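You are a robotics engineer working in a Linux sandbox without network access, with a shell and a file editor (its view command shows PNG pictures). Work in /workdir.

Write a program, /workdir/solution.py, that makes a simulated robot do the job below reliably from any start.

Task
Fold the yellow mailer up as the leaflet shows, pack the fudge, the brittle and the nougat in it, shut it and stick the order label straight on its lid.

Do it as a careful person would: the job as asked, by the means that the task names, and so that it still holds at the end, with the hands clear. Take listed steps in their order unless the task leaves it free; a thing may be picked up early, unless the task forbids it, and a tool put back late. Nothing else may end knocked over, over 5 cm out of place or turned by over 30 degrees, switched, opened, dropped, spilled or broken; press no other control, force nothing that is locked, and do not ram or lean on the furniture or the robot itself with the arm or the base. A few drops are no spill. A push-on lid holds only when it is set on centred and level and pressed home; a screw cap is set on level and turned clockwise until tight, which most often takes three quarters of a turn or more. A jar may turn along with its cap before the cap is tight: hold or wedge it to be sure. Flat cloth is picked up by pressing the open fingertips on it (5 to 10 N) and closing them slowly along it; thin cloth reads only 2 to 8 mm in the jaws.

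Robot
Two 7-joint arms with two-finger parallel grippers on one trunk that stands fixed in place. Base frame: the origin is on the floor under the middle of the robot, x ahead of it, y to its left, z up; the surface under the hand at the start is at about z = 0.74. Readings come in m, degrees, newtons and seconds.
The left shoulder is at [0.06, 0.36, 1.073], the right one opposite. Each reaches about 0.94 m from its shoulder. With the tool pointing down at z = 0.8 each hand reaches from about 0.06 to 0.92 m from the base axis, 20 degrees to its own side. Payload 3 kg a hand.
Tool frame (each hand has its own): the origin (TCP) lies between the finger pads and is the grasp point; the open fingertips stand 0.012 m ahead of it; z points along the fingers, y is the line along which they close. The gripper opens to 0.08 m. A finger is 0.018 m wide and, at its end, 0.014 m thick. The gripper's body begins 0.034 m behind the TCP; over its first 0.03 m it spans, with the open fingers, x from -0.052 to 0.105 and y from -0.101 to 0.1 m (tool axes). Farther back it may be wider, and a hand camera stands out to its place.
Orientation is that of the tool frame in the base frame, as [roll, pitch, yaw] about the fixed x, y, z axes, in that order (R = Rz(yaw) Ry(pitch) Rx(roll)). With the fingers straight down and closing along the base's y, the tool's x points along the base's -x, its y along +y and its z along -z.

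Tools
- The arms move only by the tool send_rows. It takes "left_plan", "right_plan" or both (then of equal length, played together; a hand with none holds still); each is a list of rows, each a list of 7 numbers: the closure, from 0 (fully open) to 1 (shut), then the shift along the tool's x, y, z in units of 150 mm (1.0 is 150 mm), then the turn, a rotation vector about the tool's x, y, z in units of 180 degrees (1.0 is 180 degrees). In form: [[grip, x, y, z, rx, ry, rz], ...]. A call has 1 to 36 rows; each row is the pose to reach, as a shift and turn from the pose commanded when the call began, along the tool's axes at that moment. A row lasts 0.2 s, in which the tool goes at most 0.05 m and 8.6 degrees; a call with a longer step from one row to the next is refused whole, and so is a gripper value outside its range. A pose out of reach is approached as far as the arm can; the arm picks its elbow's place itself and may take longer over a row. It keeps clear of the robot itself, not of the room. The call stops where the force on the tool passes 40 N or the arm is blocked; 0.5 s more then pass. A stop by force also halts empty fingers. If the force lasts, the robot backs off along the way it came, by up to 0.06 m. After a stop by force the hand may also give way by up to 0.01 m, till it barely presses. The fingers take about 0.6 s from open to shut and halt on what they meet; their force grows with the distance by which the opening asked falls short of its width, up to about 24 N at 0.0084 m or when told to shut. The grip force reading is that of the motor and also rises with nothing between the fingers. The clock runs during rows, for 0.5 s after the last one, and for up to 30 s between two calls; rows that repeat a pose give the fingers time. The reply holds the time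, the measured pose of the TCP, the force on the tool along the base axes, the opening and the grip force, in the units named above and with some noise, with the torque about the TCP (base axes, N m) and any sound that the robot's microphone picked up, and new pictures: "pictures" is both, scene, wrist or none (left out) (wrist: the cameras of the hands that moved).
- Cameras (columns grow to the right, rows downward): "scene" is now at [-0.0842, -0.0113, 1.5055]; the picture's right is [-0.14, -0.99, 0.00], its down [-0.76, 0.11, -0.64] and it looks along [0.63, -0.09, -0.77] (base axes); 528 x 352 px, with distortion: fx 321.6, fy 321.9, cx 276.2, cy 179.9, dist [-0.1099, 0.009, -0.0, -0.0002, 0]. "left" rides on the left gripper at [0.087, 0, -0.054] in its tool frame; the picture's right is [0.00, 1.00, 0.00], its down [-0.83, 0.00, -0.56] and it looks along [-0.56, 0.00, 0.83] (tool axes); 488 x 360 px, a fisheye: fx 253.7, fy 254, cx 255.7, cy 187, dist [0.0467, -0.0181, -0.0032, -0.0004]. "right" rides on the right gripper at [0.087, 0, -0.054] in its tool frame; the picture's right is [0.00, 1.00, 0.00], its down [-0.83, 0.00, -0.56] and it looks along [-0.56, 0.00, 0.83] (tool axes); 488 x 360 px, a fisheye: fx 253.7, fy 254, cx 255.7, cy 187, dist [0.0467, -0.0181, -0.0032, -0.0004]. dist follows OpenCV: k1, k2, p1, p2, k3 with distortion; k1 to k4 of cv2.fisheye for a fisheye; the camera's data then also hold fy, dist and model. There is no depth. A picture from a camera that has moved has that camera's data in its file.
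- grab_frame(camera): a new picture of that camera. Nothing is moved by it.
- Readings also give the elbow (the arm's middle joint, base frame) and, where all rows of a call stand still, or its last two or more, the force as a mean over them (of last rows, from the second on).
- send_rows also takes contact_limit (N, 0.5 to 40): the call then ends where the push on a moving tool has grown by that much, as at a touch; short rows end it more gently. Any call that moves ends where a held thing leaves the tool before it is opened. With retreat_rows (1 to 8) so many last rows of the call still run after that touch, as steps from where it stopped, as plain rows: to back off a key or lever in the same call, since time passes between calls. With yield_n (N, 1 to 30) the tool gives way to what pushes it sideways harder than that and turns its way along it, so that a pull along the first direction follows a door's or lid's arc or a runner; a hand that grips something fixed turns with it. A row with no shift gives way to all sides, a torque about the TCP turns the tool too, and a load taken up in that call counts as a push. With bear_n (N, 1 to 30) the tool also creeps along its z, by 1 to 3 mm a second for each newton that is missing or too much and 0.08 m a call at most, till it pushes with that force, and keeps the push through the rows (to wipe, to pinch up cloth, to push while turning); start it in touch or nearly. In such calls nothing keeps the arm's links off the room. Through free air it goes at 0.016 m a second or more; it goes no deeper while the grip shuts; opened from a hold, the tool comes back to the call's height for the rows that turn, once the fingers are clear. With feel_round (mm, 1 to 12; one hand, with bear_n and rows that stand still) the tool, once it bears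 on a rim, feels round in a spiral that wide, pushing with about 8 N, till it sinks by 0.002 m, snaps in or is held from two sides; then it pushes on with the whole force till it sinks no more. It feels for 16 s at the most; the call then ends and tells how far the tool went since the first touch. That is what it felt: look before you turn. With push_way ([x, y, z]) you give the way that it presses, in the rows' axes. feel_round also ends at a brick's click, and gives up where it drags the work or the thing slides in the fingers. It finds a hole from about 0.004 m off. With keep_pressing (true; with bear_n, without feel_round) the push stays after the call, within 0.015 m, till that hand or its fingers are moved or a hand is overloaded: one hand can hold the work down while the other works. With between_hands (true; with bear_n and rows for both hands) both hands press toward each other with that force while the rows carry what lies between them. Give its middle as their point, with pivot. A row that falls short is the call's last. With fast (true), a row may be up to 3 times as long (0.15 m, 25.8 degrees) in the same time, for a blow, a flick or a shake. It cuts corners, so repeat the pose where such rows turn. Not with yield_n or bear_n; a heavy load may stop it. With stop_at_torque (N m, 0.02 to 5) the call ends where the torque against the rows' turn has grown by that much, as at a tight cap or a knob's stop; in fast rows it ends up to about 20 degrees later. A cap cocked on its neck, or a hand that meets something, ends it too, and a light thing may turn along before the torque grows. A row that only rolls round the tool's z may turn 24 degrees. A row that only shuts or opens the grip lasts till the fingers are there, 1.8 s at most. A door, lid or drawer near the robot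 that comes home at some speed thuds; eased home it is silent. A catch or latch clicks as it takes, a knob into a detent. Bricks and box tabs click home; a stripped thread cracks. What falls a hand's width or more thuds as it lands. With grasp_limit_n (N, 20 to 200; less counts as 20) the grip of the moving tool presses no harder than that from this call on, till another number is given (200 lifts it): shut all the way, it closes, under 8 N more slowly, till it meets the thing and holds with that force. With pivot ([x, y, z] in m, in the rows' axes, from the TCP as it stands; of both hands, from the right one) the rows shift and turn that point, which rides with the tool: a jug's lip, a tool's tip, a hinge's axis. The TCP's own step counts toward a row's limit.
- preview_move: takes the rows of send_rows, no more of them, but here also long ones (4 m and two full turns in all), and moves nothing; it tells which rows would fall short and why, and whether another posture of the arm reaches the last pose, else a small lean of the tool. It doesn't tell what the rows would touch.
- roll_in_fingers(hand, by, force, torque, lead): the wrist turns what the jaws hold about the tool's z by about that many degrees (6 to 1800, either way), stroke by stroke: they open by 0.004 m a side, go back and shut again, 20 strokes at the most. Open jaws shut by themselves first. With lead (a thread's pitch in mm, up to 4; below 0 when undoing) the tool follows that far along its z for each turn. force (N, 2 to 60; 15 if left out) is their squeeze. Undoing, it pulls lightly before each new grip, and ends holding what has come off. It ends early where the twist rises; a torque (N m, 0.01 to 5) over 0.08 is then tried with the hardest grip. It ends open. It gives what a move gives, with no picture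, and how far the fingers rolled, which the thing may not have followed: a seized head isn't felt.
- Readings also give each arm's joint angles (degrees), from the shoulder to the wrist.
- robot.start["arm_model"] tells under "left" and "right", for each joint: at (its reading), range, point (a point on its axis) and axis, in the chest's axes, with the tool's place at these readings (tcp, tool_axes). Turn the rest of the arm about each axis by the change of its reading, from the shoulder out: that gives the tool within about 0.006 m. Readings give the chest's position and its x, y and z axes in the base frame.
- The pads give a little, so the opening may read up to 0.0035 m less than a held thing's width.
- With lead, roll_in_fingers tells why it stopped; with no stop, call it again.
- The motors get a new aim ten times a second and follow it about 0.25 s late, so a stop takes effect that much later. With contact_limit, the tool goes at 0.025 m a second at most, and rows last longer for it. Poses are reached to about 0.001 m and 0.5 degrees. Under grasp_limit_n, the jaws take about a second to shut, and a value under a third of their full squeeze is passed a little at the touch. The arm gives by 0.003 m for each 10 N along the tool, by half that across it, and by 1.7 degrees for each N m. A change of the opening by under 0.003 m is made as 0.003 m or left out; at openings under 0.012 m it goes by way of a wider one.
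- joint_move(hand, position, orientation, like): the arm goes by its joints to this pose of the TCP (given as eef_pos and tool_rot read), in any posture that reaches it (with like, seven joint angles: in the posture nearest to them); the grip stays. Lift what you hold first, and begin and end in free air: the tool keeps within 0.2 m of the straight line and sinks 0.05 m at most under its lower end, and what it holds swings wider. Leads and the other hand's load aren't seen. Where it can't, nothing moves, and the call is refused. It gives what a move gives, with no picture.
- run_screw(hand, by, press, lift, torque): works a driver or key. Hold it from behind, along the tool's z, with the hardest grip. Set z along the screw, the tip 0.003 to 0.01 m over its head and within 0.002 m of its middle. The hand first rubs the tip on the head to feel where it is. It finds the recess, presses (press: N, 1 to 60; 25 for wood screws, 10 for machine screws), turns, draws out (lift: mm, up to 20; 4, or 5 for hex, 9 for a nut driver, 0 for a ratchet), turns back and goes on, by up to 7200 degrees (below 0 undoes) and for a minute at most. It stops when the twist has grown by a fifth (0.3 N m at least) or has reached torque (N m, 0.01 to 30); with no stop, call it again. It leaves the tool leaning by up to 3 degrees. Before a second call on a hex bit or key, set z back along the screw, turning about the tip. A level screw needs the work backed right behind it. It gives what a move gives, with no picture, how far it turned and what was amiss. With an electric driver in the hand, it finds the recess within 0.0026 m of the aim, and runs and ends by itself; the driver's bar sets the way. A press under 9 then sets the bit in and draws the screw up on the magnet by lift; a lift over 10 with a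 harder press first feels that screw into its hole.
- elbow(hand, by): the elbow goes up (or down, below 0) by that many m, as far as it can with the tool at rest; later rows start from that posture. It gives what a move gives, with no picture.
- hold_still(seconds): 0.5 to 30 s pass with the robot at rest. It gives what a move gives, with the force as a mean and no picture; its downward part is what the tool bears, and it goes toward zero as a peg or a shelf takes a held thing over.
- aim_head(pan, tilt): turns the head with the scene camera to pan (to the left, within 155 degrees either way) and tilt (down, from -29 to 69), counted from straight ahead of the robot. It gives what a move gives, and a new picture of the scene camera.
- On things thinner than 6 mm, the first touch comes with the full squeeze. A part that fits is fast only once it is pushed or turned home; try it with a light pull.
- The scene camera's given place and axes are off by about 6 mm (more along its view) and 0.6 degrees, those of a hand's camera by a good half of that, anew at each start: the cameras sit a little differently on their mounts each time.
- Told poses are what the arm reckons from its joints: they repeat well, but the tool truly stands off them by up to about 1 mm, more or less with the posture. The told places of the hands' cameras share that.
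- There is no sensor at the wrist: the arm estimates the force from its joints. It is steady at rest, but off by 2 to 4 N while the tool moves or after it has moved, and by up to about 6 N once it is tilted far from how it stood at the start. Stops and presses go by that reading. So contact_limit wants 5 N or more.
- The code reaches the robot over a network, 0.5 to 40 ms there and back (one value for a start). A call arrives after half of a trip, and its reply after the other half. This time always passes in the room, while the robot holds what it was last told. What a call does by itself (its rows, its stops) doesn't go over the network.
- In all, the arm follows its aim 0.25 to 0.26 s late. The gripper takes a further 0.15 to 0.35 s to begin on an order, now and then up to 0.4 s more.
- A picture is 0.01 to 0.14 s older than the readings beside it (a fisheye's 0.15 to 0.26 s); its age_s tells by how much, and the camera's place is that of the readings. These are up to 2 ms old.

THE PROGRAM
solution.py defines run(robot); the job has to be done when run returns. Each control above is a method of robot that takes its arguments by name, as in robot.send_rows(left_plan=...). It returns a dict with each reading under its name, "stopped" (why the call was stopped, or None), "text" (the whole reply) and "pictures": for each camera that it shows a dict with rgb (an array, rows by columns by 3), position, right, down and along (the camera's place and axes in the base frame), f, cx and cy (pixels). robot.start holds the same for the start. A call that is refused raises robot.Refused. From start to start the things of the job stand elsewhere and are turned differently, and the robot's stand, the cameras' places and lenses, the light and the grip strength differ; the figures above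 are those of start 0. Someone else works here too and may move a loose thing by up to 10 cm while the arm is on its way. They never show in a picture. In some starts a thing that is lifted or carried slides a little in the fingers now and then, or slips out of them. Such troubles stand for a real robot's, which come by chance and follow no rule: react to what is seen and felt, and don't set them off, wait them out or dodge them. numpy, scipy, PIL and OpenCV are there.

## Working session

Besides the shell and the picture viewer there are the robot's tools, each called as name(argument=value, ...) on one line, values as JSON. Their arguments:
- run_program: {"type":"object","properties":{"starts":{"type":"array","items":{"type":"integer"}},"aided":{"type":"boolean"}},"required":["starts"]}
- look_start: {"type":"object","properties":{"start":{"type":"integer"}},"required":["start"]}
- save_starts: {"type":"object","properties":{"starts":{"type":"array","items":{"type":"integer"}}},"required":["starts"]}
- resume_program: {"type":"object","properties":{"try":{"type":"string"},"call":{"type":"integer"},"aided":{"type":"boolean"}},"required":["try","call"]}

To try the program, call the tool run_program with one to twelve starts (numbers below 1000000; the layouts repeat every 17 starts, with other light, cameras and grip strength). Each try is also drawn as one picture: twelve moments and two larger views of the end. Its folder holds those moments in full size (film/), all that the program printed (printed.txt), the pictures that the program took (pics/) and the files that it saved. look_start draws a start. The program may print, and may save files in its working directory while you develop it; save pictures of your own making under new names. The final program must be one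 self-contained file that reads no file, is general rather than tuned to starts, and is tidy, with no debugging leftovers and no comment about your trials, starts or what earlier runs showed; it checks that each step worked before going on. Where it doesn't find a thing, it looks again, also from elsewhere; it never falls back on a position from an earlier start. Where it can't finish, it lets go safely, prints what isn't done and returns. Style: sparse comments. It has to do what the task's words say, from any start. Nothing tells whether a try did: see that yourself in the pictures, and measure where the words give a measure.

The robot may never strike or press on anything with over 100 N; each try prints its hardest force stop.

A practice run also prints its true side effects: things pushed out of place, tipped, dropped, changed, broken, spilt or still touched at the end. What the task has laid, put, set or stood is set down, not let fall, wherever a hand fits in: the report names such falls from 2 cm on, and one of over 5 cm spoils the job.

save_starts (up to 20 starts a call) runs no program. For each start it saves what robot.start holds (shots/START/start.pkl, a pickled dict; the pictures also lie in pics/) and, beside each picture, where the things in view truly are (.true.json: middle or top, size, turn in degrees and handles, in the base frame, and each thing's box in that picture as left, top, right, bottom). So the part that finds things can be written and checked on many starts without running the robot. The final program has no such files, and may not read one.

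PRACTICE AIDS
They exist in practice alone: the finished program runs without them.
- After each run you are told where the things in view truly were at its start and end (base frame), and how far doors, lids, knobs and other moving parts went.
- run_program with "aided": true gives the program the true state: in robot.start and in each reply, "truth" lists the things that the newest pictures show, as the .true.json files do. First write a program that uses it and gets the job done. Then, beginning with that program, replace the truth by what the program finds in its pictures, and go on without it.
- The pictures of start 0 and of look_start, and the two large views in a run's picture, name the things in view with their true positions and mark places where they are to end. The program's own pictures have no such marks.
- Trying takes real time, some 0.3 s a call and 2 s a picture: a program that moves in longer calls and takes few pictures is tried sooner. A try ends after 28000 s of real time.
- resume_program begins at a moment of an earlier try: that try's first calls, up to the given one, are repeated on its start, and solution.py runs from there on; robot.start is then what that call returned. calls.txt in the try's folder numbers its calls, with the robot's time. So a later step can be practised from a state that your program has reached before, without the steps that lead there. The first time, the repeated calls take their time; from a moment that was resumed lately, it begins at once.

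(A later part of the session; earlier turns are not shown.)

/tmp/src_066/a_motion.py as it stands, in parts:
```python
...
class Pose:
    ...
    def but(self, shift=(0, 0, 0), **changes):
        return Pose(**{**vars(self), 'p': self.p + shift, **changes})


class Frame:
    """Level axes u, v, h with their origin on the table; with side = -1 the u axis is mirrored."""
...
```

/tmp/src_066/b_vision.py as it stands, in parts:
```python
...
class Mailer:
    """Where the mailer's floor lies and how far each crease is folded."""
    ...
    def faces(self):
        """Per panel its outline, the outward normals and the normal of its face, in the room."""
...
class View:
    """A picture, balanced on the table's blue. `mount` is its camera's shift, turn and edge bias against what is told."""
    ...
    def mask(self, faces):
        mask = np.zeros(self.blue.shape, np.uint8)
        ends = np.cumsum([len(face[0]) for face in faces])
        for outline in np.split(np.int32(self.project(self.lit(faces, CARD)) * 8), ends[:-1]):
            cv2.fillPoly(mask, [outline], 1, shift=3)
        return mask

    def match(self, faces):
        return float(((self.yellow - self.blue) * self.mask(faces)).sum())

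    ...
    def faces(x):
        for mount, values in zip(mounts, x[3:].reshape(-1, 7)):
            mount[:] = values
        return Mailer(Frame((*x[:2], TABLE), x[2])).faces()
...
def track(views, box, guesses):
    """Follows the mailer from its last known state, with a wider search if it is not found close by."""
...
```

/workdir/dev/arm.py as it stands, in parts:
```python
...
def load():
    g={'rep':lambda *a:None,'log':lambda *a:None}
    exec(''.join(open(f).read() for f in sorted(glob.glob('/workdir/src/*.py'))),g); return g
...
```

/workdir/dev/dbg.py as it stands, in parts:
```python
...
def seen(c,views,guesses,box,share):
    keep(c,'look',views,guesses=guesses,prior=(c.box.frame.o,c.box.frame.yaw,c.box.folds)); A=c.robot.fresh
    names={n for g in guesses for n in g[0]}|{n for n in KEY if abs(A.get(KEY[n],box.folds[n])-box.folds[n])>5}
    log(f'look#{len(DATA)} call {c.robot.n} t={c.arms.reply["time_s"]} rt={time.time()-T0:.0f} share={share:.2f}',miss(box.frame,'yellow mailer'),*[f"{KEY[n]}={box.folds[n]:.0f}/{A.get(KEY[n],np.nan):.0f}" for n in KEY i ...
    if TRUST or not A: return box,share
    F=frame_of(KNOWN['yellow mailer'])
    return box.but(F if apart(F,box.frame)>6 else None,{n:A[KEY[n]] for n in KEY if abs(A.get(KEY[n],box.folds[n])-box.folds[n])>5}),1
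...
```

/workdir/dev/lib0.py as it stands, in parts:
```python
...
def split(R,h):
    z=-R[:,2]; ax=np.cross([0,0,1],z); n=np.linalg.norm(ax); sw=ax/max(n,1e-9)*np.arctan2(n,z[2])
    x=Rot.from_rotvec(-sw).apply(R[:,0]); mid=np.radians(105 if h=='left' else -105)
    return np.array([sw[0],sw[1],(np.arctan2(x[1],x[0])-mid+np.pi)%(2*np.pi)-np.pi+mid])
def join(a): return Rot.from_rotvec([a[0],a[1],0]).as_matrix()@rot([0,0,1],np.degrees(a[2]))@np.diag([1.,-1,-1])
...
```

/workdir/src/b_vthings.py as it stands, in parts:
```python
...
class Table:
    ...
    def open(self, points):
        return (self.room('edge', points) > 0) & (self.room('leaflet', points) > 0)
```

```bash
cd /workdir; for s in 17 19 20 21 22 23 24 77 27 28 29 31; do echo "--$s: $(RUN=073 W=170 ./lg $s '^look' | grep -oE '\b[lr][bf]e=-?[0-9]+/-?[0-9]+' | tr '\n' ' ')"; done; for s in 1 8 13 15 16; do echo "--066 $s: $(RUN=066 W=170 ./lg $s '^look' | grep -oE '\b[lr][bf]e=-?[0-9]+/-?[0-9]+' | tr '\n' ' ')"; done; for s in 22 28 31; do RUN=073 W=150 ./lg $s | awk '/== first_side/{f=1} f' | grep -E '^(==|look|BLOCK|plan)' | tail -22; done
```

```text
--17: lfe=-33/-33 rbe=0/0 lbe=-1/0 rbe=-16/-20 lbe=-19/-20 rfe=64/82 lbe=75/75 lfe=82/81 rfe=84/90 rfe=84/90 rfe=83/90 
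--19: rfe=-30/-32 lfe=-32/-32 lbe=0/0 lbe=-23/-22 rfe=92/81 lfe=101/81 lbe=83/90 lfe=82/90 
--20: rfe=-15/-18 lfe=-15/-18 rbe=1/0 rbe=-24/-23 rfe=51/82 lbe=75/76 lfe=88/81 rfe=83/90 rfe=83/90 rfe=82/90 lfe=84/90 lfe=84/90 lfe=83/90 lfe=84/90 
--21: rfe=-33/-32 lfe=-32/-32 lbe=1/0 lbe=-19/-21 rfe=86/82 rfe=83/90 lbe=18/76 lbe=19/79 lbe=19/79 lbe=19/80 
--22: lfe=-1/-0 lfe=-1/0 lfe=-0/0 rfe=-27/-29 lfe=-29/-29 lbe=-0/0 lbe=-20/-21 rfe=67/82 lbe=28/76 lbe=28/79 lbe=29/79 lbe=29/80 
--23: rfe=-31/-32 lfe=-32/-32 lbe=-0/0 lbe=-22/-21 rfe=19/82 rfe=67/85 lbe=74/76 lfe=95/82 rfe=83/90 rfe=83/90 rfe=84/90 
--24: lfe=-33/-33 rbe=1/0 lbe=-1/0 rbe=-23/-24 lbe=-25/-24 rfe=93/83 lbe=8/75 lbe=9/80 lbe=8/80 lbe=10/81 
--77: rfe=-27/-27 lfe=-26/-27 rbe=-0/0 rbe=-23/-22 rfe=80/81 lbe=77/76 lfe=100/81 rbe=82/90 rfe=82/90 rfe=81/90 lfe=82/90 lfe=81/90 lfe=81/90 lfe=84/90 
--27: rfe=-24/-27 lfe=-27/-27 lbe=-1/0 lbe=-19/-18 rfe=54/81 lbe=75/76 lfe=96/81 lbe=84/90 lfe=84/90 lfe=84/90 lfe=84/90 
--28: lfe=-0/-0 rfe=-32/-32 lfe=-33/-32 rbe=0/-0 rbe=-18/-21 lbe=-16/-21 rfe=52/82 rfe=52/80 lbe=20/75 lbe=20/78 lbe=82/80 lfe=46/81 lfe=47/84 lfe=49/85 lfe=46/85 
--29: rfe=-32/-32 lfe=-33/-32 rbe=1/0 rbe=-19/-22 lbe=-19/-22 rfe=84/83 lbe=36/76 lbe=21/78 lbe=22/79 lbe=40/79 
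--31: rfe=-32/-32 lfe=-32/-32 lbe=0/0 lbe=-20/-22 rfe=66/82 lbe=19/77 lbe=15/80 lbe=39/81 lbe=20/81 
--066 1: rfe=-1/-0 lfe=-1/-0 lfe=0/0 rfe=-30/-30 lfe=-29/-30 rbe=-0/0 rbe=-0/0 rbe=-26/-26 lbe=-25/-26 rbe=69/72 rfe=73/81 lbe=76/76 lfe=90/81 rfe=83/90 lfe=84/90 rfe=82/90 lfe=84/90 lfe=84/90 lfe=83/90 rfe=83/90 rfe=84/90 rfe=84/90 
--066 8: rfe=-1/-0 rfe=-35/-35 lfe=-34/-34 lbe=0/0 lbe=0/0 lbe=-22/-24 rfe=88/82 lbe=74/76 lfe=97/81 rbe=83/90 rfe=83/90 rfe=82/90 rfe=84/90 
--066 13: rfe=-1/0 rfe=0/0 rfe=-31/-32 lfe=-33/-32 lbe=-0/0 lbe=-26/-25 rfe=74/81 lbe=75/76 lfe=82/80 rfe=81/90 rfe=81/90 rfe=80/90 lbe=82/90 rfe=80/90 lbe=81/90 rfe=79/90 
--066 15: lfe=-1/-0 rfe=-34/-34 lfe=-34/-34 rbe=0/0 rbe=-20/-22 rfe=82/83 lbe=74/75 lfe=82/82 rfe=83/90 rfe=83/90 rfe=82/90 rfe=80/90 lfe=81/90 rfe=81/90 lfe=81/90 rfe=80/90 lfe=81/90 
--066 16: rfe=-0/-0 rfe=-1/-0 rfe=-31/-32 lfe=-32/-32 lbe=-1/0 lbe=-24/-23 rfe=51/82 rbe=84/90 rbe=83/90 lbe=73/76 lfe=74/81 rbe=81/90 rfe=82/90 rfe=81/90 lfe=84/90 lfe=83/90 lfe=82/90 lbe=84/90 lbe=82/90 rfe=79/90 lfe=81/90 
== first_side(1, ) 528.2 lfe=-29 lbe=-21 bw=78 <533,57 y-93 t0>  L[1.0,0.1,4.8] R[1.2,-0.0,-2.0] l[9,23,18,143,20,11,-87] r[-16,17,35,143,31,19,-100]
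look#31 call 412 t=600.0 share=0.97 [1.1,-0.2,0.0] l=8
look#32 call 417 t=602.3 share=0.94 [0.9,-0.5,-0.1]
look#33 call 425 t=611.2 share=0.98 [-0.6,-0.2,-0.2]
== pinch_front('right', 1) 611.2 l=7 lfe=-28 <535,59 y-93 t0>  R[-0.2,-1.1,-1.4] l[-14,-7,23,137,4,50,-84] r[1,22,38,142,-17,13,-34]
== lean_lid(-1, 7, 27) 618.8 l=7 lfe=-28 <535,59 y-93 t0>  R[-0.9,0.9,4.6] l[-4,6,31,125,-9,43,-60] r[6,33,28,132,-23,13,-35]
look#34 call 442 t=632.6 share=0.95 [-1.4,-1.2,-0.4] l=-5/-4
== back_ear(-1,) 636.8 lbe=-19 <535,59 y-93 t0>  L[-0.1,-0.4,-0.1] R[0.1,-0.7,5.2] l[-43,36,50,129,13,25,-119] r[6,33,28,132,-23,13,-35]
look#35 call 454 t=654.8 share=0.94 [-1.3,-1.7,-0.4] bw=88/89 lbe=28/76
== back_ear(-1,) 658.7 lbe=76 <535,59 y-93 t0>  L[-0.9,-0.0,-1.6] R[2.0,-0.8,5.9] l[-43,36,51,129,12,25,-118] r[6,33,28,132,-23,13,-35]
look#36 call 466 t=677.5 share=0.95 [-1.2,-1.7,-0.4] bw=88/89 lbe=28/79
== back_ear(-1,) 681.4 lbe=79 <535,59 y-93 t0>  L[-1.3,1.1,0.1] R[1.8,-0.9,4.9] l[-43,36,50,129,12,25,-118] r[6,33,28,132,-23,13,-35]
look#37 call 478 t=698.4 share=0.95 [-1.4,-1.7,-0.4] bw=87/89 lbe=29/79
== back_ear(-1,) 702.4 lbe=79 <535,59 y-93 t0>  L[-0.9,-1.3,-1.1] R[-0.2,-1.0,3.5] l[-43,36,50,128,12,25,-118] r[6,33,28,132,-23,13,-35]
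look#38 call 490 t=719.3 share=0.93 [-1.4,-1.2,-0.4] bw=87/89 lbe=29/80
== pinch_front('left', -1) 565.1 lfe=-32 l=2 lbe=-20 <538,39 y-89 t0>  L[-3.1,0.2,0.2] l[-11,14,42,153,5,11,-64] r[25,-2,-6,132,0,50,-70]
== first_side(1, ) 575.2 lfe=-32 lbe=-20 <539,38 y-89 t0>  L[-0.5,-0.7,6.6] R[-1.2,1.1,-0.6] l[-1,26,27,142,-6,9,-60] r[-26,21,39,139,18,22,-97]
look#26 call 394 t=623.5 share=0.97 [-0.5,-0.7,-0.2] l=2
look#27 call 399 t=626.0 share=0.97 [-0.2,-0.7,-0.2]
look#28 call 407 t=634.8 share=0.96 [-3.1,0.5,0.1]
== pinch_front('right', 1) 634.8 l=4 lfe=-32 <540,40 y-88 t0>  R[1.0,0.6,0.4] l[-72,-30,78,133,35,59,-105] r[-4,21,40,144,-13,14,-47]
== lean_lid(-1, 3, 27) 644.5 l=4 lfe=-32 <541,41 y-88 t0>  R[-1.2,-0.8,5.5] l[-5,12,34,117,-11,51,-53] r[3,33,29,132,-19,14,-46]
look#29 call 424 t=658.7 share=0.87 [-1.5,-0.9,0.0] l=-10/-5
== back_ear(-1,) 663.6 lbe=-20 <541,41 y-88 t0>  L[-2.4,0.5,1.5] R[-0.4,-0.9,4.7] l[-45,36,53,132,11,19,-112] r[3,33,29,132,-19,14,-46]
look#30 call 436 t=680.5 share=0.86 [-1.9,-0.6,0.1] bw=90/89 lbe=20/75
== back_ear(-1,) 684.7 lbe=75 <541,41 y-88 t0>  L[-1.1,0.0,-0.4] R[1.1,-1.6,6.0] l[-45,37,54,133,11,19,-112] r[3,33,29,132,-20,14,-46]
look#31 call 448 t=703.0 share=0.88 [-1.5,-0.5,0.1] bw=90/89 lbe=20/78
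== back_ear(-1,) 707.3 lbe=78 <541,41 y-88 t0>  L[-2.2,-0.3,1.3] R[-1.1,0.4,4.7] l[-45,37,54,133,10,18,-111] r[3,33,29,132,-20,14,-46]
look#32 call 460 t=724.4 share=0.91 [-1.5,-0.9,0.0] bw=89/89 lbe=82/80
== front_ear(-1,) 728.2 lfe=-32 l=-5 <541,40 y-88 t0>  L[-0.6,0.9,0.8] R[0.7,0.2,6.3] l[-16,8,46,155,-16,21,-44] r[3,33,29,132,-20,14,-46]
look#33 call 471 t=743.1 share=0.91 [-2.6,-0.3,0.1] lfe=46/81
== front_ear(-1,) 746.9 lfe=81 l=-5 <540,40 y-88 t0>  L[-1.3,1.4,0.1] R[1.7,-0.8,3.2] l[-20,8,49,155,-18,21,-42] r[2,33,29,132,-19,14,-46]
look#34 call 482 t=762.3 share=0.91 [-2.5,-0.4,0.2] lfe=47/84
== front_ear(-1,) 766.3 lfe=84 l=-5 <540,40 y-88 t0>  L[-2.4,-0.4,0.9] R[0.0,0.9,3.2] l[-30,10,58,154,-25,22,-37] r[3,33,29,132,-20,14,-46]
look#35 call 493 t=782.4 share=0.90 [-2.5,-0.4,0.1] lfe=49/85
== front_ear(-1,) 787.1 lfe=85 l=-5 <540,40 y-88 t0>  L[-1.6,-0.3,1.9] R[-0.6,0.5,3.7] l[7,6,25,155,-7,20,-50] r[3,33,29,132,-20,14,-46]
look#36 call 505 t=801.7 share=0.92 [-2.6,-0.3,0.2] lfe=46/85
== first_side(1, ) 388.3 lfe=-32 lbe=-22 bw=80 <553,71 y-95 t0>  L[3.0,-2.1,5.2] R[1.0,-1.9,0.9] l[-8,27,28,140,-5,13,-72] r[-16,19,35,141,27,17,-93]
look#21 call 296 t=444.8 share=0.98 [0.9,-0.5,-0.4] l=7
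look#22 call 301 t=447.2 share=0.98 [0.7,-0.5,-0.4]
look#24 call 326 t=479.7 share=0.96 [-1.4,-0.3,-0.5] rwt=94/88
== pinch_front('right', 1) 479.7 l=7 lfe=-32 <556,71 y-95 t0>  R[2.1,-0.2,0.1] l[-8,-4,15,133,2,50,-84] r[6,24,34,138,-16,15,-33]
== lean_lid(-1, 7, 27) 487.9 l=7 lfe=-32 <556,71 y-95 t0>  R[0.4,-3.3,6.6] l[-10,9,35,122,-12,44,-62] r[9,35,26,128,-20,14,-35]
look#25 call 343 t=503.4 share=0.93 [-0.9,-0.2,-0.6] l=-6/-4 rwt=94/88
== back_ear(-1,) 508.0 lbe=-21 <556,71 y-95 t0>  L[-0.0,-1.0,-0.1] R[2.4,-0.7,5.9] l[-48,44,54,122,-4,30,-110] r[9,35,26,128,-20,14,-35]
look#26 call 355 t=525.8 share=0.91 [-1.1,-0.2,-0.5] bw=88/89 rwt=94/88 lbe=19/77
== back_ear(-1,) 528.8 lbe=77 <556,71 y-95 t0>  L[-0.2,-0.9,0.2] R[1.3,-2.5,9.1] l[-42,40,49,122,7,30,-118] r[9,35,26,128,-20,14,-35]
look#27 call 366 t=546.3 share=0.90 [-1.1,-0.1,-0.5] bw=88/89 rwt=94/88 lbe=15/80
== back_ear(-1,) 550.9 lbe=80 <556,71 y-95 t0>  L[0.9,-1.2,-0.8] R[3.4,-1.8,6.2] l[-47,44,54,122,-4,30,-110] r[9,35,26,128,-20,14,-35]
look#28 call 378 t=569.2 share=0.93 [-1.0,-0.4,-0.5] bw=88/88 rwt=94/88 lbe=39/81
== back_ear(-1,) 572.4 lbe=81 <556,71 y-95 t0>  L[1.6,-0.3,-0.4] R[1.4,-0.3,6.9] l[-42,40,48,122,8,30,-117] r[9,35,26,128,-20,14,-35]
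look#29 call 389 t=589.8 share=0.92 [-0.8,-0.6,-0.6] bw=87/88 rwt=94/88 lbe=20/81
```

```bash
cd /workdir; for s in 17 19 20 23 77 27; do echo "--$s"; RUN=073 W=130 ./lg $s | awk '/#### fold the side/{f=1} f' | grep -E '^(==|look|BLOCK|STOP|plan|count|packed|label|####)' | sed -E 's/ [LR]\[.*//; s/call [0-9]+ //; s/ <.*//; s/ [lr][fb]e=[0-9\/]+//g; s/share=//' | tr '\n' '|' ; echo; done
```

```text
--17
#### fold the side walls done, call 377, t=582.5,|look#29 t=585.9 0.96 [0.8,1.3,0.0]|count 1.52|packed fudge [43,-2.5,11] -90 0|look#32 t=616.4 0.96 [1.2,1.5,0.2]|count 2.52|packed brittle [-41,-5.6,11] -90 0|look#35 t=643.1 0.95 [1.1,1.7,0.1]|STOP stopped in row 15 (left hand): the held thing left the tool off 27 663.4 l=-4|BLOCKED stopped in row 15 (left hand): the held thing left the tool|look#37 t=676.9 0.97 [1.3,1.7,0.1]|count 2.20|packed nougat [-248,0.7,8.0] 85 0|look#39 t=686.5 0.96 [1.0,1.2,0.3]|count 3.51|packed nougat [0.9,-3.0,11] 88 0|#### pack the sweets done, call 494, t=711.2,|look#42 t=718.7 0.95 [-0.5,3.1,0.0]|== pinch_side(1,) 718.7 l=-4|== turn_wing(-1, -5, 1) 727.7 riw=92 l=-4|== squeeze_wing(-1,) 750.6 riw=92 llw=56|look#43 t=767.9 0.95 [0.1,2.2,0.2] l=-6/-5 llw=89|look#44 t=780.0 0.98 [1.8,1.2,0.0] rwt=92/87|== pinch_side(-1,) 780.0 l=-5 rwt=87|== turn_wing(1, -5, 2) 786.9 l=-5 riw=93|== squeeze_wing(1,) 810.3 rlw=56 rwt=87|look#45 t=827.0 0.93 [1.3,1.7,0.3] l=-6/-5 rlw=91 rwt=93/87|== bend_flap(1, -5, -1) 831.5 l=-5|look#46 t=848.5 0.95 [0.6,2.0,0.3] l=-12/-12 tf=59 rwt=93/87|== shut_lid(1, -12) 853.5 tf=62 l=-12|look#47 t=884.6 0.99 [0.4,1.5,0.2] l=85/91 tf=81 rwt=93/87|#### shut the mailer done, call 594, t=884.6,|look#48 t=888.6 0.98 [0.2,1.5,0.4]|label#49 0.97 [-0.0,1.6,0.0] [473,-84,-1.3]|look#50 t=902.6 0.97 [0.4,2.3,0.1]|==|look#51 t=913.9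 0.98 [0.8,1.5,0.4] rwt=92/87|look#52 t=923.9 0.95 [2.1,1.6,0.0] rwt=93/87|==|look#53 t=952.9 0.98 [0.4,0.5,0.2] l=85/91 tf=82/88 rwt=93/87|label#54 0.79 [-0.9,2.0,0.1] [26,8.0,-2.0]|look#55 t=967.0 0.98 [3.4,2.4,-0.1] rwt=94/87|==|#### stick the label on done, call 674, t=998.0,|
--19
#### fold the side walls done, call 400, t=590.2,|look#31 t=593.7 0.97 [0.2,-0.6,-0.1]|count 1.02|packed fudge [42,-7.7,11] -90 0|look#34 t=624.3 0.96 [-0.3,0.0,-0.0]|count 2.17|packed brittle [-42,-5.4,11] -90 0|look#37 t=651.4 0.99 [0.5,0.0,0.0]|count 3.22|packed nougat [0.6,-4.1,11] -90 0|#### pack the sweets done, call 480, t=680.6,|look#40 t=687.9 0.96 [-0.7,0.6,0.1]|== pinch_side(1,) 687.9 l=-5|== turn_wing(-1, -5, 4) 697.7 l=-5|== squeeze_wing(-1,) 723.1 llw=56 l=-3|look#41 t=739.2 0.93 [-0.5,0.6,0.2] l=-5/-5 llw=88|look#42 t=751.6 1.00 [0.9,0.3,-0.1]|== pinch_side(-1,) 751.6 l=-5 rwt=87|== turn_wing(1, -5, 1) 759.9 l=-5|== squeeze_wing(1,) 781.8 rlw=56 l=-3 rwt=87|look#43 t=800.0 0.88 [2.4,0.7,-0.1] l=-6/-5 rlw=118|== bend_flap(1, -5, -2) 804.8 l=-5|look#44 t=822.2 0.84 [2.5,0.6,-0.2] l=-13/-12 tf=59|== shut_lid(1, -13) 827.4 tf=62 l=-12|look#45 t=858.3 0.99 [1.4,-0.9,0.1] l=86/91 tf=82 rlw=118/91|#### shut the mailer done, call 581, t=858.3,|look#46 t=862.9 0.98 [0.4,-0.4,-0.1]|label#47 0.95 [-0.2,-0.1,0.5] [460,46,26]|look#48 t=878.9 0.98 [-3.1,-0.3,0.8]|==|look#49 t=890.1 0.97 [-0.3,-0.8,-0.0]|look#50 t=903.0 0.90 [1.5,1.2,0.2]|==|look#51 t=931.5 0.99 [0.8,-1.1,0.2] l=84/91|label#52 0.80 [0.6,0.3,-0.4] [23,4.2,0.4]|look#53 t=940.2 0.99 [-0.0,1.1,0.3] lwt=95/89 liw=95/90|==|#### stick the label on done, call 662, t=971.1,|
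--20
#### fold the side walls done, call 409, t=590.2,|look#32 t=593.6 0.99 [0.1,-1.0,-0.6]|count 1.07|packed fudge [42,-6.9,11] 88 0|look#35 t=622.6 0.98 [-0.4,0.5,-0.7]|count 2.23|packed brittle [-42,-4.1,11] 89 0|look#38 t=652.8 0.96 [-0.9,0.5,-0.6]|count 3.35|packed nougat [-0.3,-4.0,11] 89 0|#### pack the sweets done, call 489, t=682.4,|look#41 t=689.8 0.95 [-2.3,0.4,-0.5]|== pinch_side(1,) 689.8 l=-5|== turn_wing(-1, -5, 3) 699.4 l=-5|== squeeze_wing(-1,) 721.1 llw=56 l=-3|look#42 t=737.0 0.98 [-0.7,0.4,-0.2] l=-6/-6 riw=93/88 llw=90|look#43 t=748.9 0.99 [0.5,1.3,0.5] liw=94/89|== pinch_side(-1,) 748.9 l=-6|== turn_wing(1, -6, 3) 755.5 l=-6|== squeeze_wing(1,) 777.1 rlw=56 l=-3|look#44 t=793.2 0.94 [0.7,1.2,-0.9] l=-8/-6 rlw=88|== bend_flap(1, -6, -0) 797.0 l=-6|look#45 t=813.9 0.96 [0.2,1.2,-0.9] l=-13/-12 tf=61|== shut_lid(1, -12) 818.7 tf=62 l=-12|look#46 t=849.4 0.99 [-0.8,-1.2,0.2] l=85/91 tf=84|#### shut the mailer done, call 590, t=849.4,|look#47 t=854.0 0.97 [-1.3,-1.4,0.2]|label#48 0.77 [-0.4,0.0,-0.2] [381,-71,-1.4]|look#49 t=867.9 0.98 [-3.4,-1.1,0.6]|==|look#50 t=879.0 0.99 [-0.7,-1.3,0.3]|look#51 t=893.5 0.94 [0.3,-1.0,0.2]|==|look#52 t=922.7 0.99 [0.0,-1.2,0.1] l=86/92|label#53 0.79 [-0.9,-0.3,-0.0] [24,3.0,0.9]|look#54 t=932.7 0.98 [-1.9,1.8,0.2] tf=82/88|==|#### stick the label on done, call 672, t=963.1,|
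--23
#### fold the side walls done, call 369, t=563.5,|look#29 t=566.8 0.99 [0.5,-0.7,-0.2]|count 1.10|packed fudge [41,-5.8,11] -90 0|look#32 t=595.6 0.98 [0.7,-0.5,-0.0]|count 2.30|packed brittle [-40,-5.1,11] 89 0|look#35 t=623.4 0.98 [0.4,-0.2,-0.1]|count 3.15|packed nougat [0.2,-4.0,11] -90 0|#### pack the sweets done, call 447, t=650.2,|look#38 t=660.4 0.99 [-1.2,0.4,-0.3]|== pinch_side(1,) 660.4 l=-5|== turn_wing(-1, -5, 3) 670.1 l=-5|== squeeze_wing(-1,) 691.9 llw=56 l=-3|look#39 t=709.5 0.99 [-0.2,0.2,0.2] l=-5/-5 llw=89|look#40 t=720.0 0.99 [1.5,1.0,-0.0] rwt=95/89|== pinch_side(-1,) 720.0 l=-5|== turn_wing(1, -5, 1) 728.3 l=-5|== squeeze_wing(1,) 750.5 rlw=56 l=-3|look#41 t=766.9 0.98 [0.9,0.3,0.2] l=-6/-5 rlw=115|== bend_flap(1, -5, -0) 770.2 l=-5|look#42 t=787.4 0.99 [0.7,0.9,0.0] l=-12/-12 tf=64|== shut_lid(1, -12) 791.7 tf=62 l=-12|look#43 t=823.2 0.99 [0.4,0.2,-0.3] l=87/91 tf=82 rlw=115/91|#### shut the mailer done, call 548, t=823.2,|look#44 t=827.4 0.99 [0.6,0.4,-0.5]|label#45 0.93 [-0.4,1.4,0.1] [276,172,11]|look#46 t=840.4 0.97 [3.6,0.4,-0.8]|==|look#47 t=851.7 0.99 [1.6,1.0,-0.1]|look#48 t=865.3 0.84 [2.1,4.9,-0.3]|==|look#49 t=895.2 0.99 [0.9,-0.3,-0.2] l=86/91 tf=83/88|label#50 0.78 [-0.6,0.5,0.3] [24,7.2,0.6]|look#51 t=904.1 0.96 [2.3,1.3,-0.3] rwt=95/89|==|#### stick the label on done, call 630, t=935.4,|
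--77
#### fold the side walls done, call 420, t=597.3,|look#32 t=600.7 0.99 [-0.5,0.1,-0.5]|count 1.06|packed fudge [40,-7.4,11] -90 0|look#35 t=628.2 0.95 [-0.7,1.2,-0.4]|count 2.17|packed brittle [-42,-4.5,11] -90 0|look#38 t=657.2 0.97 [-0.4,1.3,-0.2]|count 3.08|packed nougat [-0.1,-4.0,11] -90 0|#### pack the sweets done, call 500, t=685.2,|look#41 t=693.8 0.98 [-2.0,1.8,-0.4]|== pinch_side(1,) 693.8 l=-4|== turn_wing(-1, -4, 3) 702.2 l=-4 liw=87|== squeeze_wing(-1,) 723.5 llw=56|look#42 t=740.7 0.99 [-1.3,1.4,-0.4] l=-5/-4 llw=91|look#43 t=751.0 0.95 [1.6,0.9,-0.4] rwt=96/88|== pinch_side(-1,) 751.0 liw=87 l=-4|== turn_wing(1, -5, 2) 758.9 l=-4|== squeeze_wing(1,) 780.4 lwt=92 rlw=56|look#44 t=798.0 0.98 [0.3,0.2,-0.2] l=-4/-4 rlw=117|== bend_flap(1, -4, -0) 802.5 lwt=92 l=-4|look#45 t=819.3 0.98 [0.5,0.4,-0.3] l=-10/-12 tf=61 liw=94/88|== shut_lid(1, -12) 824.2 lwt=93 tf=62 l=-12|look#46 t=855.6 0.99 [-0.7,0.2,-0.3] l=116/91 tf=83 rlw=117/92|#### shut the mailer done, call 602, t=855.6,|look#47 t=859.2 0.98 [-1.3,0.1,-0.1]|label#48 0.93 [-0.7,1.1,0.0] [388,-93,-22]|look#49 t=872.7 0.99 [-2.3,0.7,-0.3] rwt=96/88 riw=96/91|==|look#50 t=883.7 0.99 [-2.8,-0.2,-0.0] rwt=95/88|look#51 t=896.1 0.86 [0.4,3.2,-0.5] rwt=95/88|==|look#52 t=925.2 0.99 [-0.5,0.4,-0.5] l=85/91 tf=80/88|label#53 0.87 [-1.4,1.3,0.3] [24,6.1,-0.3]|look#54 t=935.1 0.93 [-0.0,2.2,-0.6] tf=81/88 rwt=95/88 liw=94/88|==|#### stick the label on done, call 684, t=965.5,|
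--27
#### fold the side walls done, call 446, t=645.9,|look#34 t=649.2 0.98 [0.5,-0.2,-0.1]|count 1.10|packed fudge [44,-6.1,11] -90 0|look#37 t=679.6 0.98 [0.0,0.7,-0.1]|count 2.15|packed brittle [-43,-6.0,11] -90 0|look#40 t=707.2 0.98 [0.5,0.9,-0.0]|count 3.18|packed nougat [-0.3,-5.0,11] -90 0|#### pack the sweets done, call 526, t=735.3,|look#43 t=745.5 0.99 [-0.9,1.0,0.0]|== pinch_side(1,) 745.5 l=-3|== turn_wing(-1, -4, 4) 754.9 l=-3 liw=88|== squeeze_wing(-1,) 780.5 llw=56|look#44 t=796.5 0.97 [-0.2,1.5,0.4] l=-3/-3 llw=108|look#45 t=808.7 0.98 [1.9,1.7,0.4] llw=108/91|== pinch_side(-1,) 808.7 liw=88 l=-3|== turn_wing(1, -3, 1) 816.3 l=-3|== squeeze_wing(1,) 838.1 rlw=56|look#46 t=855.0 0.92 [2.8,0.8,-0.3] l=-5/-3 rlw=90 llw=108/91|== bend_flap(1, -3, -0) 858.1 lwt=92 l=-3|look#47 t=875.0 0.93 [2.7,1.4,-0.5] l=-13/-12 tf=61 llw=107/91|== shut_lid(1, -12) 879.6 lwt=93 tf=62 l=-12|look#48 t=910.4 0.99 [0.5,0.1,-0.1] l=85/91 tf=85 llw=107/91|#### shut the mailer done, call 628, t=910.4,|look#49 t=914.0 0.97 [-1.1,0.7,-0.3]|label#50 0.97 [0.5,0.8,-0.2] [430,83,22]|look#51 t=928.2 0.99 [-3.3,0.3,0.6] row=84/90|==|look#52 t=939.4 0.98 [-0.6,1.0,-0.0]|look#53 t=952.0 0.94 [2.0,0.1,-0.2] liw=94/88|==|look#54 t=980.0 0.98 [1.1,-0.4,-0.0] l=85/91 liw=93/88|label#55 0.89 [0.1,1.5,-0.3] [24,2.5,0.8]|look#56 t=988.2 0.97 [-0.4,-0.0,0.2] liw=95/88|==|#### stick the label on done, call 708, t=1018.9,|
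```

```bash
cd /workdir; for s in 17 19 20 21 22 23 24 77 27 28 29 31; do echo "--$s: $(RUN=073 W=250 ./lg $s | awk '/== first_side/{f=1} /#### fold the side/{f=0} f' | grep -E '^(== (first|second)|poked|near|pressed|home|STOP.*force|BLOCK)|heard' | python -c "
import sys,re
for l in sys.stdin:
    t=l.split()[0]
    if t=='==': print('\n   ',l.split()[1][:6],end=' '); side='r' if 'first' in l else 'l'; continue
    w=re.search(side+r'wt=(\d+)',l); b=re.search(r'bw=(\d+)',l)
    print(t[:2]+(w[1] if w else '90')+('/b'+b[1] if b else '')+'*'*l.count('click'),end=' ')
")"; done
```

```text
--17: 
    first_ po66 ne69 pr69 ho73 pr77 op90** ho90 
    second ne72 pr80** ho90 
--19: 
    first_ po67 ne69 pr69 ho72 pr75 op90** ho90 
    second ne83 pr80** ho90 
--20: 
    first_ po72 ne74 pr73 op90** ho90 
    second ne74 pr68 ST73 ho74 pr70 ho70 pr87** ho90 
--21: 
    first_ po66 ne71 pr68 ho72 pr69 ho70 pr69 ho69 pr80** ho90 
--22: 
    first_ po68 ne71 pr68 ST72 ho84 pr69 ho70 pr69 ho70 pr82** ho90 
--23: 
    first_ po69 ne82 pr80** ho90 
    second ne78 pr80/b88** ST90 ho90 
--24: 
    first_ po72 ne73 pr80** ho90 
--77: 
    first_ po67 ne70 pr70 ST69 ho82 pr70 op90** ho90 ST90 
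    second ne78 pr80** ho90 
--27: 
    first_ po69 ne69 pr70 ST75 ho86 pr70 ho69 pr69 ho70 pr69 ST72 ho73 pr77 op90** ho90 
    second ne75 pr73 op90** ho90 
--28: 
    first_ po90 ne90 pr90 ho90 pr90 ST90 ho90 pr90 ho90 pr90 ho90 pr90 ST90 ho90 pr90 ho90 
    first_ po76 ne78 pr80** ST90 ho90 
--29: 
    first_ po70 ne73 pr69 ST76 ho84 pr70 ho70 pr69 ho70 pr90** ho90 
--31: 
    first_ po68 ne69 pr70 ST70 ho84 pr70 op90** ho90 
```

```bash
cd /workdir; RUN=073 P=1 W=220 ./lg 28 | awk '/== first_side/{n++} n==1' | head -16; RUN=073 P=1 W=220 ./lg 28 | awk '/== first_side/{n++} n==1' | tail -32 | grep -E '^(==|look|BLOCK)'; echo; RUN=073 P=1 W=220 ./lg 24 | awk '/== first_side/{n++} n==1' | head -9
```

```text
== first_side(1, ) 452.6 lfe=-32 lbe=-21 bw=76 <539,35 y-91 t0>  L[-72,-60,43] F[0.7,-0.5,5.6] g2.7/24 R[247,-3.2,101] F[-1.3,0.5,1.1] g0.0/19 l[6,26,22,141,8,10,-73] r[-22,19,36,140,24,22,-100]
rolled 454.6 lfe=-32 lbe=-20 bw=76 <539,42 y-91 t0>  L[-73,-60,49] F[-1.3,0.3,0.2] g2.7/24 R[254,-3.3,100] F[-0.7,0.9,0.7] g0.0/19
under 458.2 lfe=-32 rfe=82 rbe=76 <539,42 y-91 t0>  L[-73,-59,49] F[-1.8,0.3,0.0] g2.7/24 R[231,-3.1,16] F[-0.2,-0.1,-1.0] g0.0/18
lowered 460.9 lfe=-32 rfe=82 rbe=76 <540,36 y-90 t0>  L[-74,-59,48] F[-6.4,-2.4,16] g2.7/24 R[226,-8.2,17] F[-0.5,0.0,-1.0] g0.0/19
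s92 467.0 lfe=-32 rfe=82 rbe=76 <540,36 y-91 t0>  L[-73,-60,48] F[-5.3,-2.9,16] g2.7/24 R[111,-22,117] F[0.7,0.9,-0.9] g0.0/19
open 469.9 lfe=-32 rfe=82 rbe=76 <540,36 y-91 t0>  L[-72,-60,48] F[-5.7,-3.0,17] g2.7/24 R[111,-22,118] F[0.3,0.4,-1.9] g56.2/0
flat 472.7 rfe=82 lfe=-32 rbe=76 <540,36 y-91 t0>  L[-72,-60,48] F[-5.3,-2.4,16] g2.7/24 R[87,-24,65] F[-0.2,0.6,-0.6] g56.2/0
astride 473.8 rfe=82 lfe=-32 rbe=76 bw=77 <540,36 y-91 t0>  L[-72,-60,48] F[-5.5,-2.7,15] g2.7/25 R[81,-24,64] F[0.1,1.3,-1.0] g44.1/0
poked 481.3 rfe=83 rbe=76 lbe=-20 l=2 <537,35 y-88 t0>  L[-126,71,141] F[-1.9,-0.8,0.9] g0.0/17 R[79,-25,64] F[0.0,1.3,-0.3] g44.1/0
down 483.0 rfe=84 rbe=76 lbe=-20 <536,36 y-88 t0>  L[-125,72,141] F[-1.7,-1.2,1.0] g0.0/17 R[80,-24,34] F[0.4,-0.5,0.1] g44.1/0
near 485.7 rfe=83 rbe=76 lbe=-20 <537,40 y-89 t0>  L[-121,118,140] F[-1.5,-0.3,0.6] g0.0/17 R[95,-24,34] F[0.9,0.1,0.3] g16.0/0
shut 0 487.4 rbe=76 lbe=-20 <537,39 y-89 t0>  L[-122,118,140] F[-1.6,-0.1,0.5] g0.0/17 R[96,-25,34] F[0.3,2.0,1.3] g3.1/24
pressed 489.5 rbe=76 lbe=-20 <537,39 y-89 t0>  L[-122,118,141] F[-1.7,-0.1,0.5] g0.0/16 R[96,-23,32] F[4.6,-1.2,22] g3.1/24
opened 491.1 rfe=83 rbe=76 lbe=-20 <537,39 y-89 t0>  L[-122,118,140] F[-1.7,0.0,0.3] g0.0/16 R[97,-24,25] F[2.2,-0.9,8.2] g20.3/0
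home 492.0 rfe=84 rbe=76 lbe=-20 <537,39 y-89 t0>  L[-122,118,141] F[-1.8,0.0,0.2] g0.0/17 R[97,-24,25] F[3.3,-2.3,13] g20.3/0
shut 0 494.8 rbe=76 lbe=-20 <537,39 y-89 t0>  L[-122,118,140] F[-1.9,-0.1,0.3] g0.0/17 R[96,-24,35] F[-0.9,0.9,1.6] g3.1/24
look#24 call 352 t=560.7 share=0.98 [-0.4,-0.6,0.5] bw=89 rfe=52/80 row=-0 rwt=1/0 riw=1/0
look#25 call 357 t=565.1 share=1.00 [-0.4,0.4,0.5]
== pinch_front('left', -1) 565.1 lfe=-32 l=2 lbe=-20 <538,39 y-89 t0>  L[-74,-115,92] F[-3.1,0.2,0.2] g39.8/0 l[-11,14,42,153,5,11,-64] r[25,-2,-6,132,0,50,-70]

== first_side(1, ) 393.3 lfe=-32 lbe=-23 bw=78 <572,-27 y-85 t0>  L[-73,-58,44] F[0.2,-1.3,5.0] g2.9/25 R[247,-6.7,101] F[-1.1,0.3,-0.5] g0.0/20 l[3,34,27,130,-19,14,-42] r[-28,24,33,130,14,30,-104]
rolled 395.4 lfe=-32 low=6 lbe=-22 bw=79 <572,-24 y-85 t9>  L[-78,-58,50] F[0.4,0.3,-1.8] g2.9/25 R[249,-7.7,101] F[-0.8,-0.6,-0.1] g0.0/20
under 399.0 lfe=-32 low=6 lbe=-21 bw=79 <572,-25 y-85 t9>  L[-79,-58,50] F[0.7,-0.2,-0.5] g2.9/25 R[227,-7.0,17] F[-0.8,0.7,-0.5] g0.0/20
lowered 401.7 riw=4 lfe=-32 rwt=5 row=9 rfe=83 rbe=72 <572,-26 y-85 t0>  L[-73,-59,44] F[-0.8,-2.0,6.2] g2.9/25 R[226,-7.1,16] F[-0.3,1.0,-1.0] g0.0/20
s92 407.8 riw=6 lfe=-32 rwt=6 row=87 <572,-26 y-85 t0>  L[-73,-58,43] F[-0.5,-0.3,5.1] g2.9/25 R[111,-23,117] F[1.4,0.8,-1.0] g0.0/20
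open 410.0 riw=14 lfe=-32 rwt=22 <573,-26 y-85 t0>  L[-73,-59,44] F[-1.2,-0.6,5.7] g2.9/25 R[112,-24,116] F[1.9,0.5,-1.3] g55.0/0
flat 412.7 rwt=67 riw=41 lfe=-32 rbe=97 <573,-26 y-85 t0>  L[-73,-59,44] F[-0.4,-0.4,5.6] g2.9/25 R[86,-25,67] F[0.2,1.6,2.1] g55.4/0
astride 413.9 rwt=68 riw=43 lfe=-32 <573,-26 y-85 t0>  L[-73,-59,44] F[-0.5,-0.4,5.3] g2.9/25 R[81,-25,65] F[0.2,1.4,1.4] g43.5/0
poked 421.3 rwt=72 riw=41 llw=2 row=87 lbe=-21 <572,-25 y-84 t0>  L[-125,65,140] F[1.1,1.0,0.5] g0.0/20 R[81,-26,65] F[0.8,-0.1,-0.6] g43.5/0
```

```bash
cd /workdir; cat > /tmp/ear.py <<'EOF'
import glob,pickle,sys
src=''.join(open('/workdir/src/'+f).read() for f in ('a_motion.py','b_vision.py','b_vthings.py'))
exec(src)
KEY={'front':'fw','back':'bw','lid':'l','flap':'tf'}
for s_,n_ in ((1,'r'),(-1,'l')): KEY.update({(k_,s_):n_+v_ for k_,v_ in (('front ear','fe'),('back ear','be'),('wing','lw'),('outer','ow'),('top','wt'),('inner','iw'))})
def job(d):
    out=[]; files=sorted(glob.glob(d+'/look*.pkl')); Ds=[pickle.load(open(f,'rb')) for f in files]; Ds=[D for D in Ds if D['kind']=='look']; seen=set()
    for i,D in enumerate(Ds):
        if not D['guesses']: continue
        n=list(D['guesses'][0][0])
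        if len(n)!=1 or not isinstance(n[0],tuple): continue
        n=n[0]; cand=(-28,-14,0,80) if 'ear' in n[0] else (0,28,56,91)
        tests=[D]
        if n not in seen: tests.insert(0,Ds[i-1]); seen.add(n)
        for T in tests:
            views=[View(p,m) for p,m in T['views']]; o,yaw,folds=T['prior']; box=Mailer(Frame(o,yaw),folds)
            g=[[{n:t} for t in cand],*D['guesses'][1:]]
            b,share=track(views,box,g)
            sc=[sum(v.match(b.but(folds={n:t}).faces()) for v in views) for t in cand]
            out.append(f"{KEY[n]}{'' if T is D else '(pre)'}={b.folds[n]:.0f}[{sc[-1]-max(sc[:-1]):.0f}]")
    return d[-11:]+' '+' '.join(out)
if __name__=='__main__':
    from multiprocessing import Pool
    cv2.setNumThreads(1)
    for r in Pool(2).imap(job,sorted(glob.glob('/workdir/runs/073_start*'))+[f'/workdir/runs/066_start{s}' for s in (1,8,13,15,16)]): print(r)
EOF
time OMP_NUM_THREADS=1 python /tmp/ear.py
```

```text
073_start17 rbe(pre)=-19[-695] rbe=69[884] rfe(pre)=-33[-2069] rfe=79[858] lbe(pre)=-16[-888] lbe=76[662] lfe(pre)=-33[-1850] lfe=85[890] llw(pre)=2[-309] llw=89[174] rlw(pre)=-1[-336] rlw=91[194]
073_start19 rbe(pre)=-22[-668] rbe=69[659] rfe(pre)=-32[-2176] rfe=82[928] lbe(pre)=-18[-755] lbe=75[294] lfe(pre)=-31[-1972] lfe=89[1096] llw(pre)=4[-495] llw=88[176] rlw(pre)=0[-276] rlw=91[205]
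073_start20 rbe(pre)=-23[-864] rbe=71[1099] rfe(pre)=-19[-1199] rfe=84[900] lbe(pre)=-19[-1292] lbe=77[709] lfe(pre)=-18[-1343] lfe=84[835] llw(pre)=1[-236] llw=90[145] rlw(pre)=1[-249] rlw=88[154]
073_start21 rbe(pre)=-21[-675] rbe=71[901] rfe(pre)=-34[-2295] rfe=83[1052] lbe(pre)=-19[-1542] lbe=13[-430] lbe=-2[-423] lbe=2[-438] lbe=15[-395]
073_start22 rbe(pre)=-20[-713] rbe=69[1025] rfe(pre)=-29[-1968] rfe=84[915] lbe(pre)=-17[-1255] lbe=75[704] lbe=78[751] lbe=78[781] lbe=80[791]
073_start23 rbe(pre)=-21[-603] rbe=70[325] rfe(pre)=-35[-1241] rfe=84[194] rfe=84[200] lbe(pre)=-17[-1014] lbe=76[497] lfe(pre)=-33[-1523] lfe=84[774] llw(pre)=5[-210] llw=89[126] rlw(pre)=-1[-252] rlw=90[145]
073_start24 rbe(pre)=-24[-792] rbe=70[1013] rfe(pre)=-34[-2175] rfe=83[910] lbe(pre)=-20[-888] lbe=71[115] lbe=77[110] lbe=77[143] lbe=78[224]
073_start27 rbe(pre)=-18[-737] rbe=70[1039] rfe(pre)=-27[-1581] rfe=82[581] lbe(pre)=-14[-906] lbe=76[545] lfe(pre)=-26[-1852] lfe=84[881] llw(pre)=-2[-350] llw=91[200] rlw(pre)=1[-292] rlw=90[197]
073_start28 rbe(pre)=-22[-785] rbe=70[710] rbe=73[790] rbe=74[777] rfe(pre)=-31[-2129] rfe=79[735] lbe(pre)=-20[-1443] lbe=76[399] lbe=81[423] lbe=81[517] lfe(pre)=-32[-2153] lfe=82[589] lfe=85[611] lfe=83[611] lfe=85[593]
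073_start29 rbe(pre)=-22[-715] rbe=69[1029] rfe(pre)=-33[-2105] rfe=80[1020] lbe(pre)=-18[-1291] lbe=77[523] lbe=81[522] lbe=83[563] lbe=80[597]
073_start31 rbe(pre)=-22[-712] rbe=69[583] rfe(pre)=-30[-1989] rfe=84[897] lbe(pre)=-19[-1191] lbe=77[480] lbe=80[460] lbe=81[542] lbe=80[479]
073_start77 rbe(pre)=-21[-706] rbe=69[836] rfe(pre)=-26[-2056] rfe=83[851] lbe(pre)=-18[-638] lbe=77[282] lfe(pre)=-28[-1650] lfe=91[716] llw(pre)=3[-321] llw=91[138] rlw(pre)=1[-250] rlw=90[163]
/066_start1 rbe(pre)=-25[-846] rbe=69[987] rfe(pre)=-31[-2317] rfe=82[987] lbe(pre)=-22[-1359] lbe=76[469] lfe(pre)=-30[-2117] lfe=84[1076] llw(pre)=3[-359] llw=91[179] rlw(pre)=0[-275] rlw=90[185]
/066_start8 rbe(pre)=-24[-828] rbe=72[962] rfe(pre)=-35[-2154] rfe=85[938] lbe(pre)=-19[-1108] lbe=74[598] lfe(pre)=-35[-1929] lfe=86[889] llw(pre)=5[-275] llw=88[146] rlw(pre)=-1[-297] rlw=105[169]
066_start13 rbe(pre)=-25[-785] rbe=71[974] rfe(pre)=-31[-1973] rfe=83[824] lbe(pre)=-23[-1168] lbe=75[564] lfe(pre)=-32[-2032] lfe=85[878] llw(pre)=2[-447] llw=90[122] rlw(pre)=16[-557] rlw=90[158]
066_start15 rbe(pre)=-21[-719] rbe=68[1089] rfe(pre)=-36[-2074] rfe=85[921] lbe(pre)=-18[-669] lbe=74[365] lfe(pre)=-34[-2008] lfe=85[1036] llw(pre)=3[-366] llw=87[123] rlw(pre)=-2[-272] rlw=90[152]
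066_start16 rbe(pre)=-23[-811] rbe=67[1180] rfe(pre)=-32[-1782] rfe=81[812] lbe(pre)=-20[-1050] lbe=77[270] lfe(pre)=-31[-2072] lfe=84[848] llw(pre)=6[-294] llw=86[197] rlw(pre)=13[-410] rlw=90[171]
real	0m47.182s
user	1m22.371s
sys	0m1.550s
```

```bash
cd /workdir; cat > /tmp/ear2.py <<'EOF'
exec(open('/tmp/ear.py').read().split('def job')[0])
from PIL import Image
rows=[]
for f in sys.argv[1:]:
    D=pickle.load(open(f,'rb')); views=[View(p,m) for p,m in D['views']]; o,yaw,folds=D['prior']; box=Mailer(Frame(o,yaw),folds); n=('back ear',-1)
    print({KEY[k]:round(v) for k,v in folds.items()})
    row=[]
    for v in views:
        im=np.ascontiguousarray(v.picture['rgb']).copy()
        m0,m8=(v.mask(box.but(folds={n:t}).faces()) for t in (0,80))
        print([v.match(box.but(folds={n:t}).faces()) for t in (-28,-14,0,80)])
        for m,c in ((m0,(255,0,0)),(m8,(0,255,0))):
            cv2.drawContours(im,cv2.findContours(m,cv2.RETR_LIST,cv2.CHAIN_APPROX_NONE)[0],-1,c,1)
        row.append(cv2.copyMakeBorder(im,0,360-im.shape[0],0,0,0))
    rows.append(np.hstack(row))
Image.fromarray(np.vstack(rows)).save('/workdir/v/a.png')
EOF
python /tmp/ear2.py runs/073_start21/look025.pkl runs/073_start24/look025.pkl
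```

```text
{'fw': 89, 'bw': 88, 'l': -6, 'tf': 2, 'rfe': 83, 'rbe': 84, 'rlw': 0, 'row': 88, 'rwt': 93, 'riw': 93, 'lfe': -34, 'lbe': -20, 'llw': 2, 'low': 0, 'lwt': 0, 'liw': 1}
[4947.0, 4927.0, 4932.0, 5032.0]
[18832.0, 18989.0, 19247.0, 19423.0]
[39205.0, 39550.0, 39758.0, 39037.0]
{'fw': 88, 'bw': 90, 'l': -9, 'tf': 1, 'rfe': 89, 'rbe': 84, 'rlw': -1, 'row': 90, 'rwt': 91, 'riw': 90, 'lfe': -33, 'lbe': -23, 'llw': 2, 'low': 0, 'lwt': 1, 'liw': 1}
[5152.0, 5141.0, 5157.0, 5258.0]
[17041.0, 17217.0, 17447.0, 17437.0]
[40923.0, 41124.0, 41401.0, 41357.0]
```

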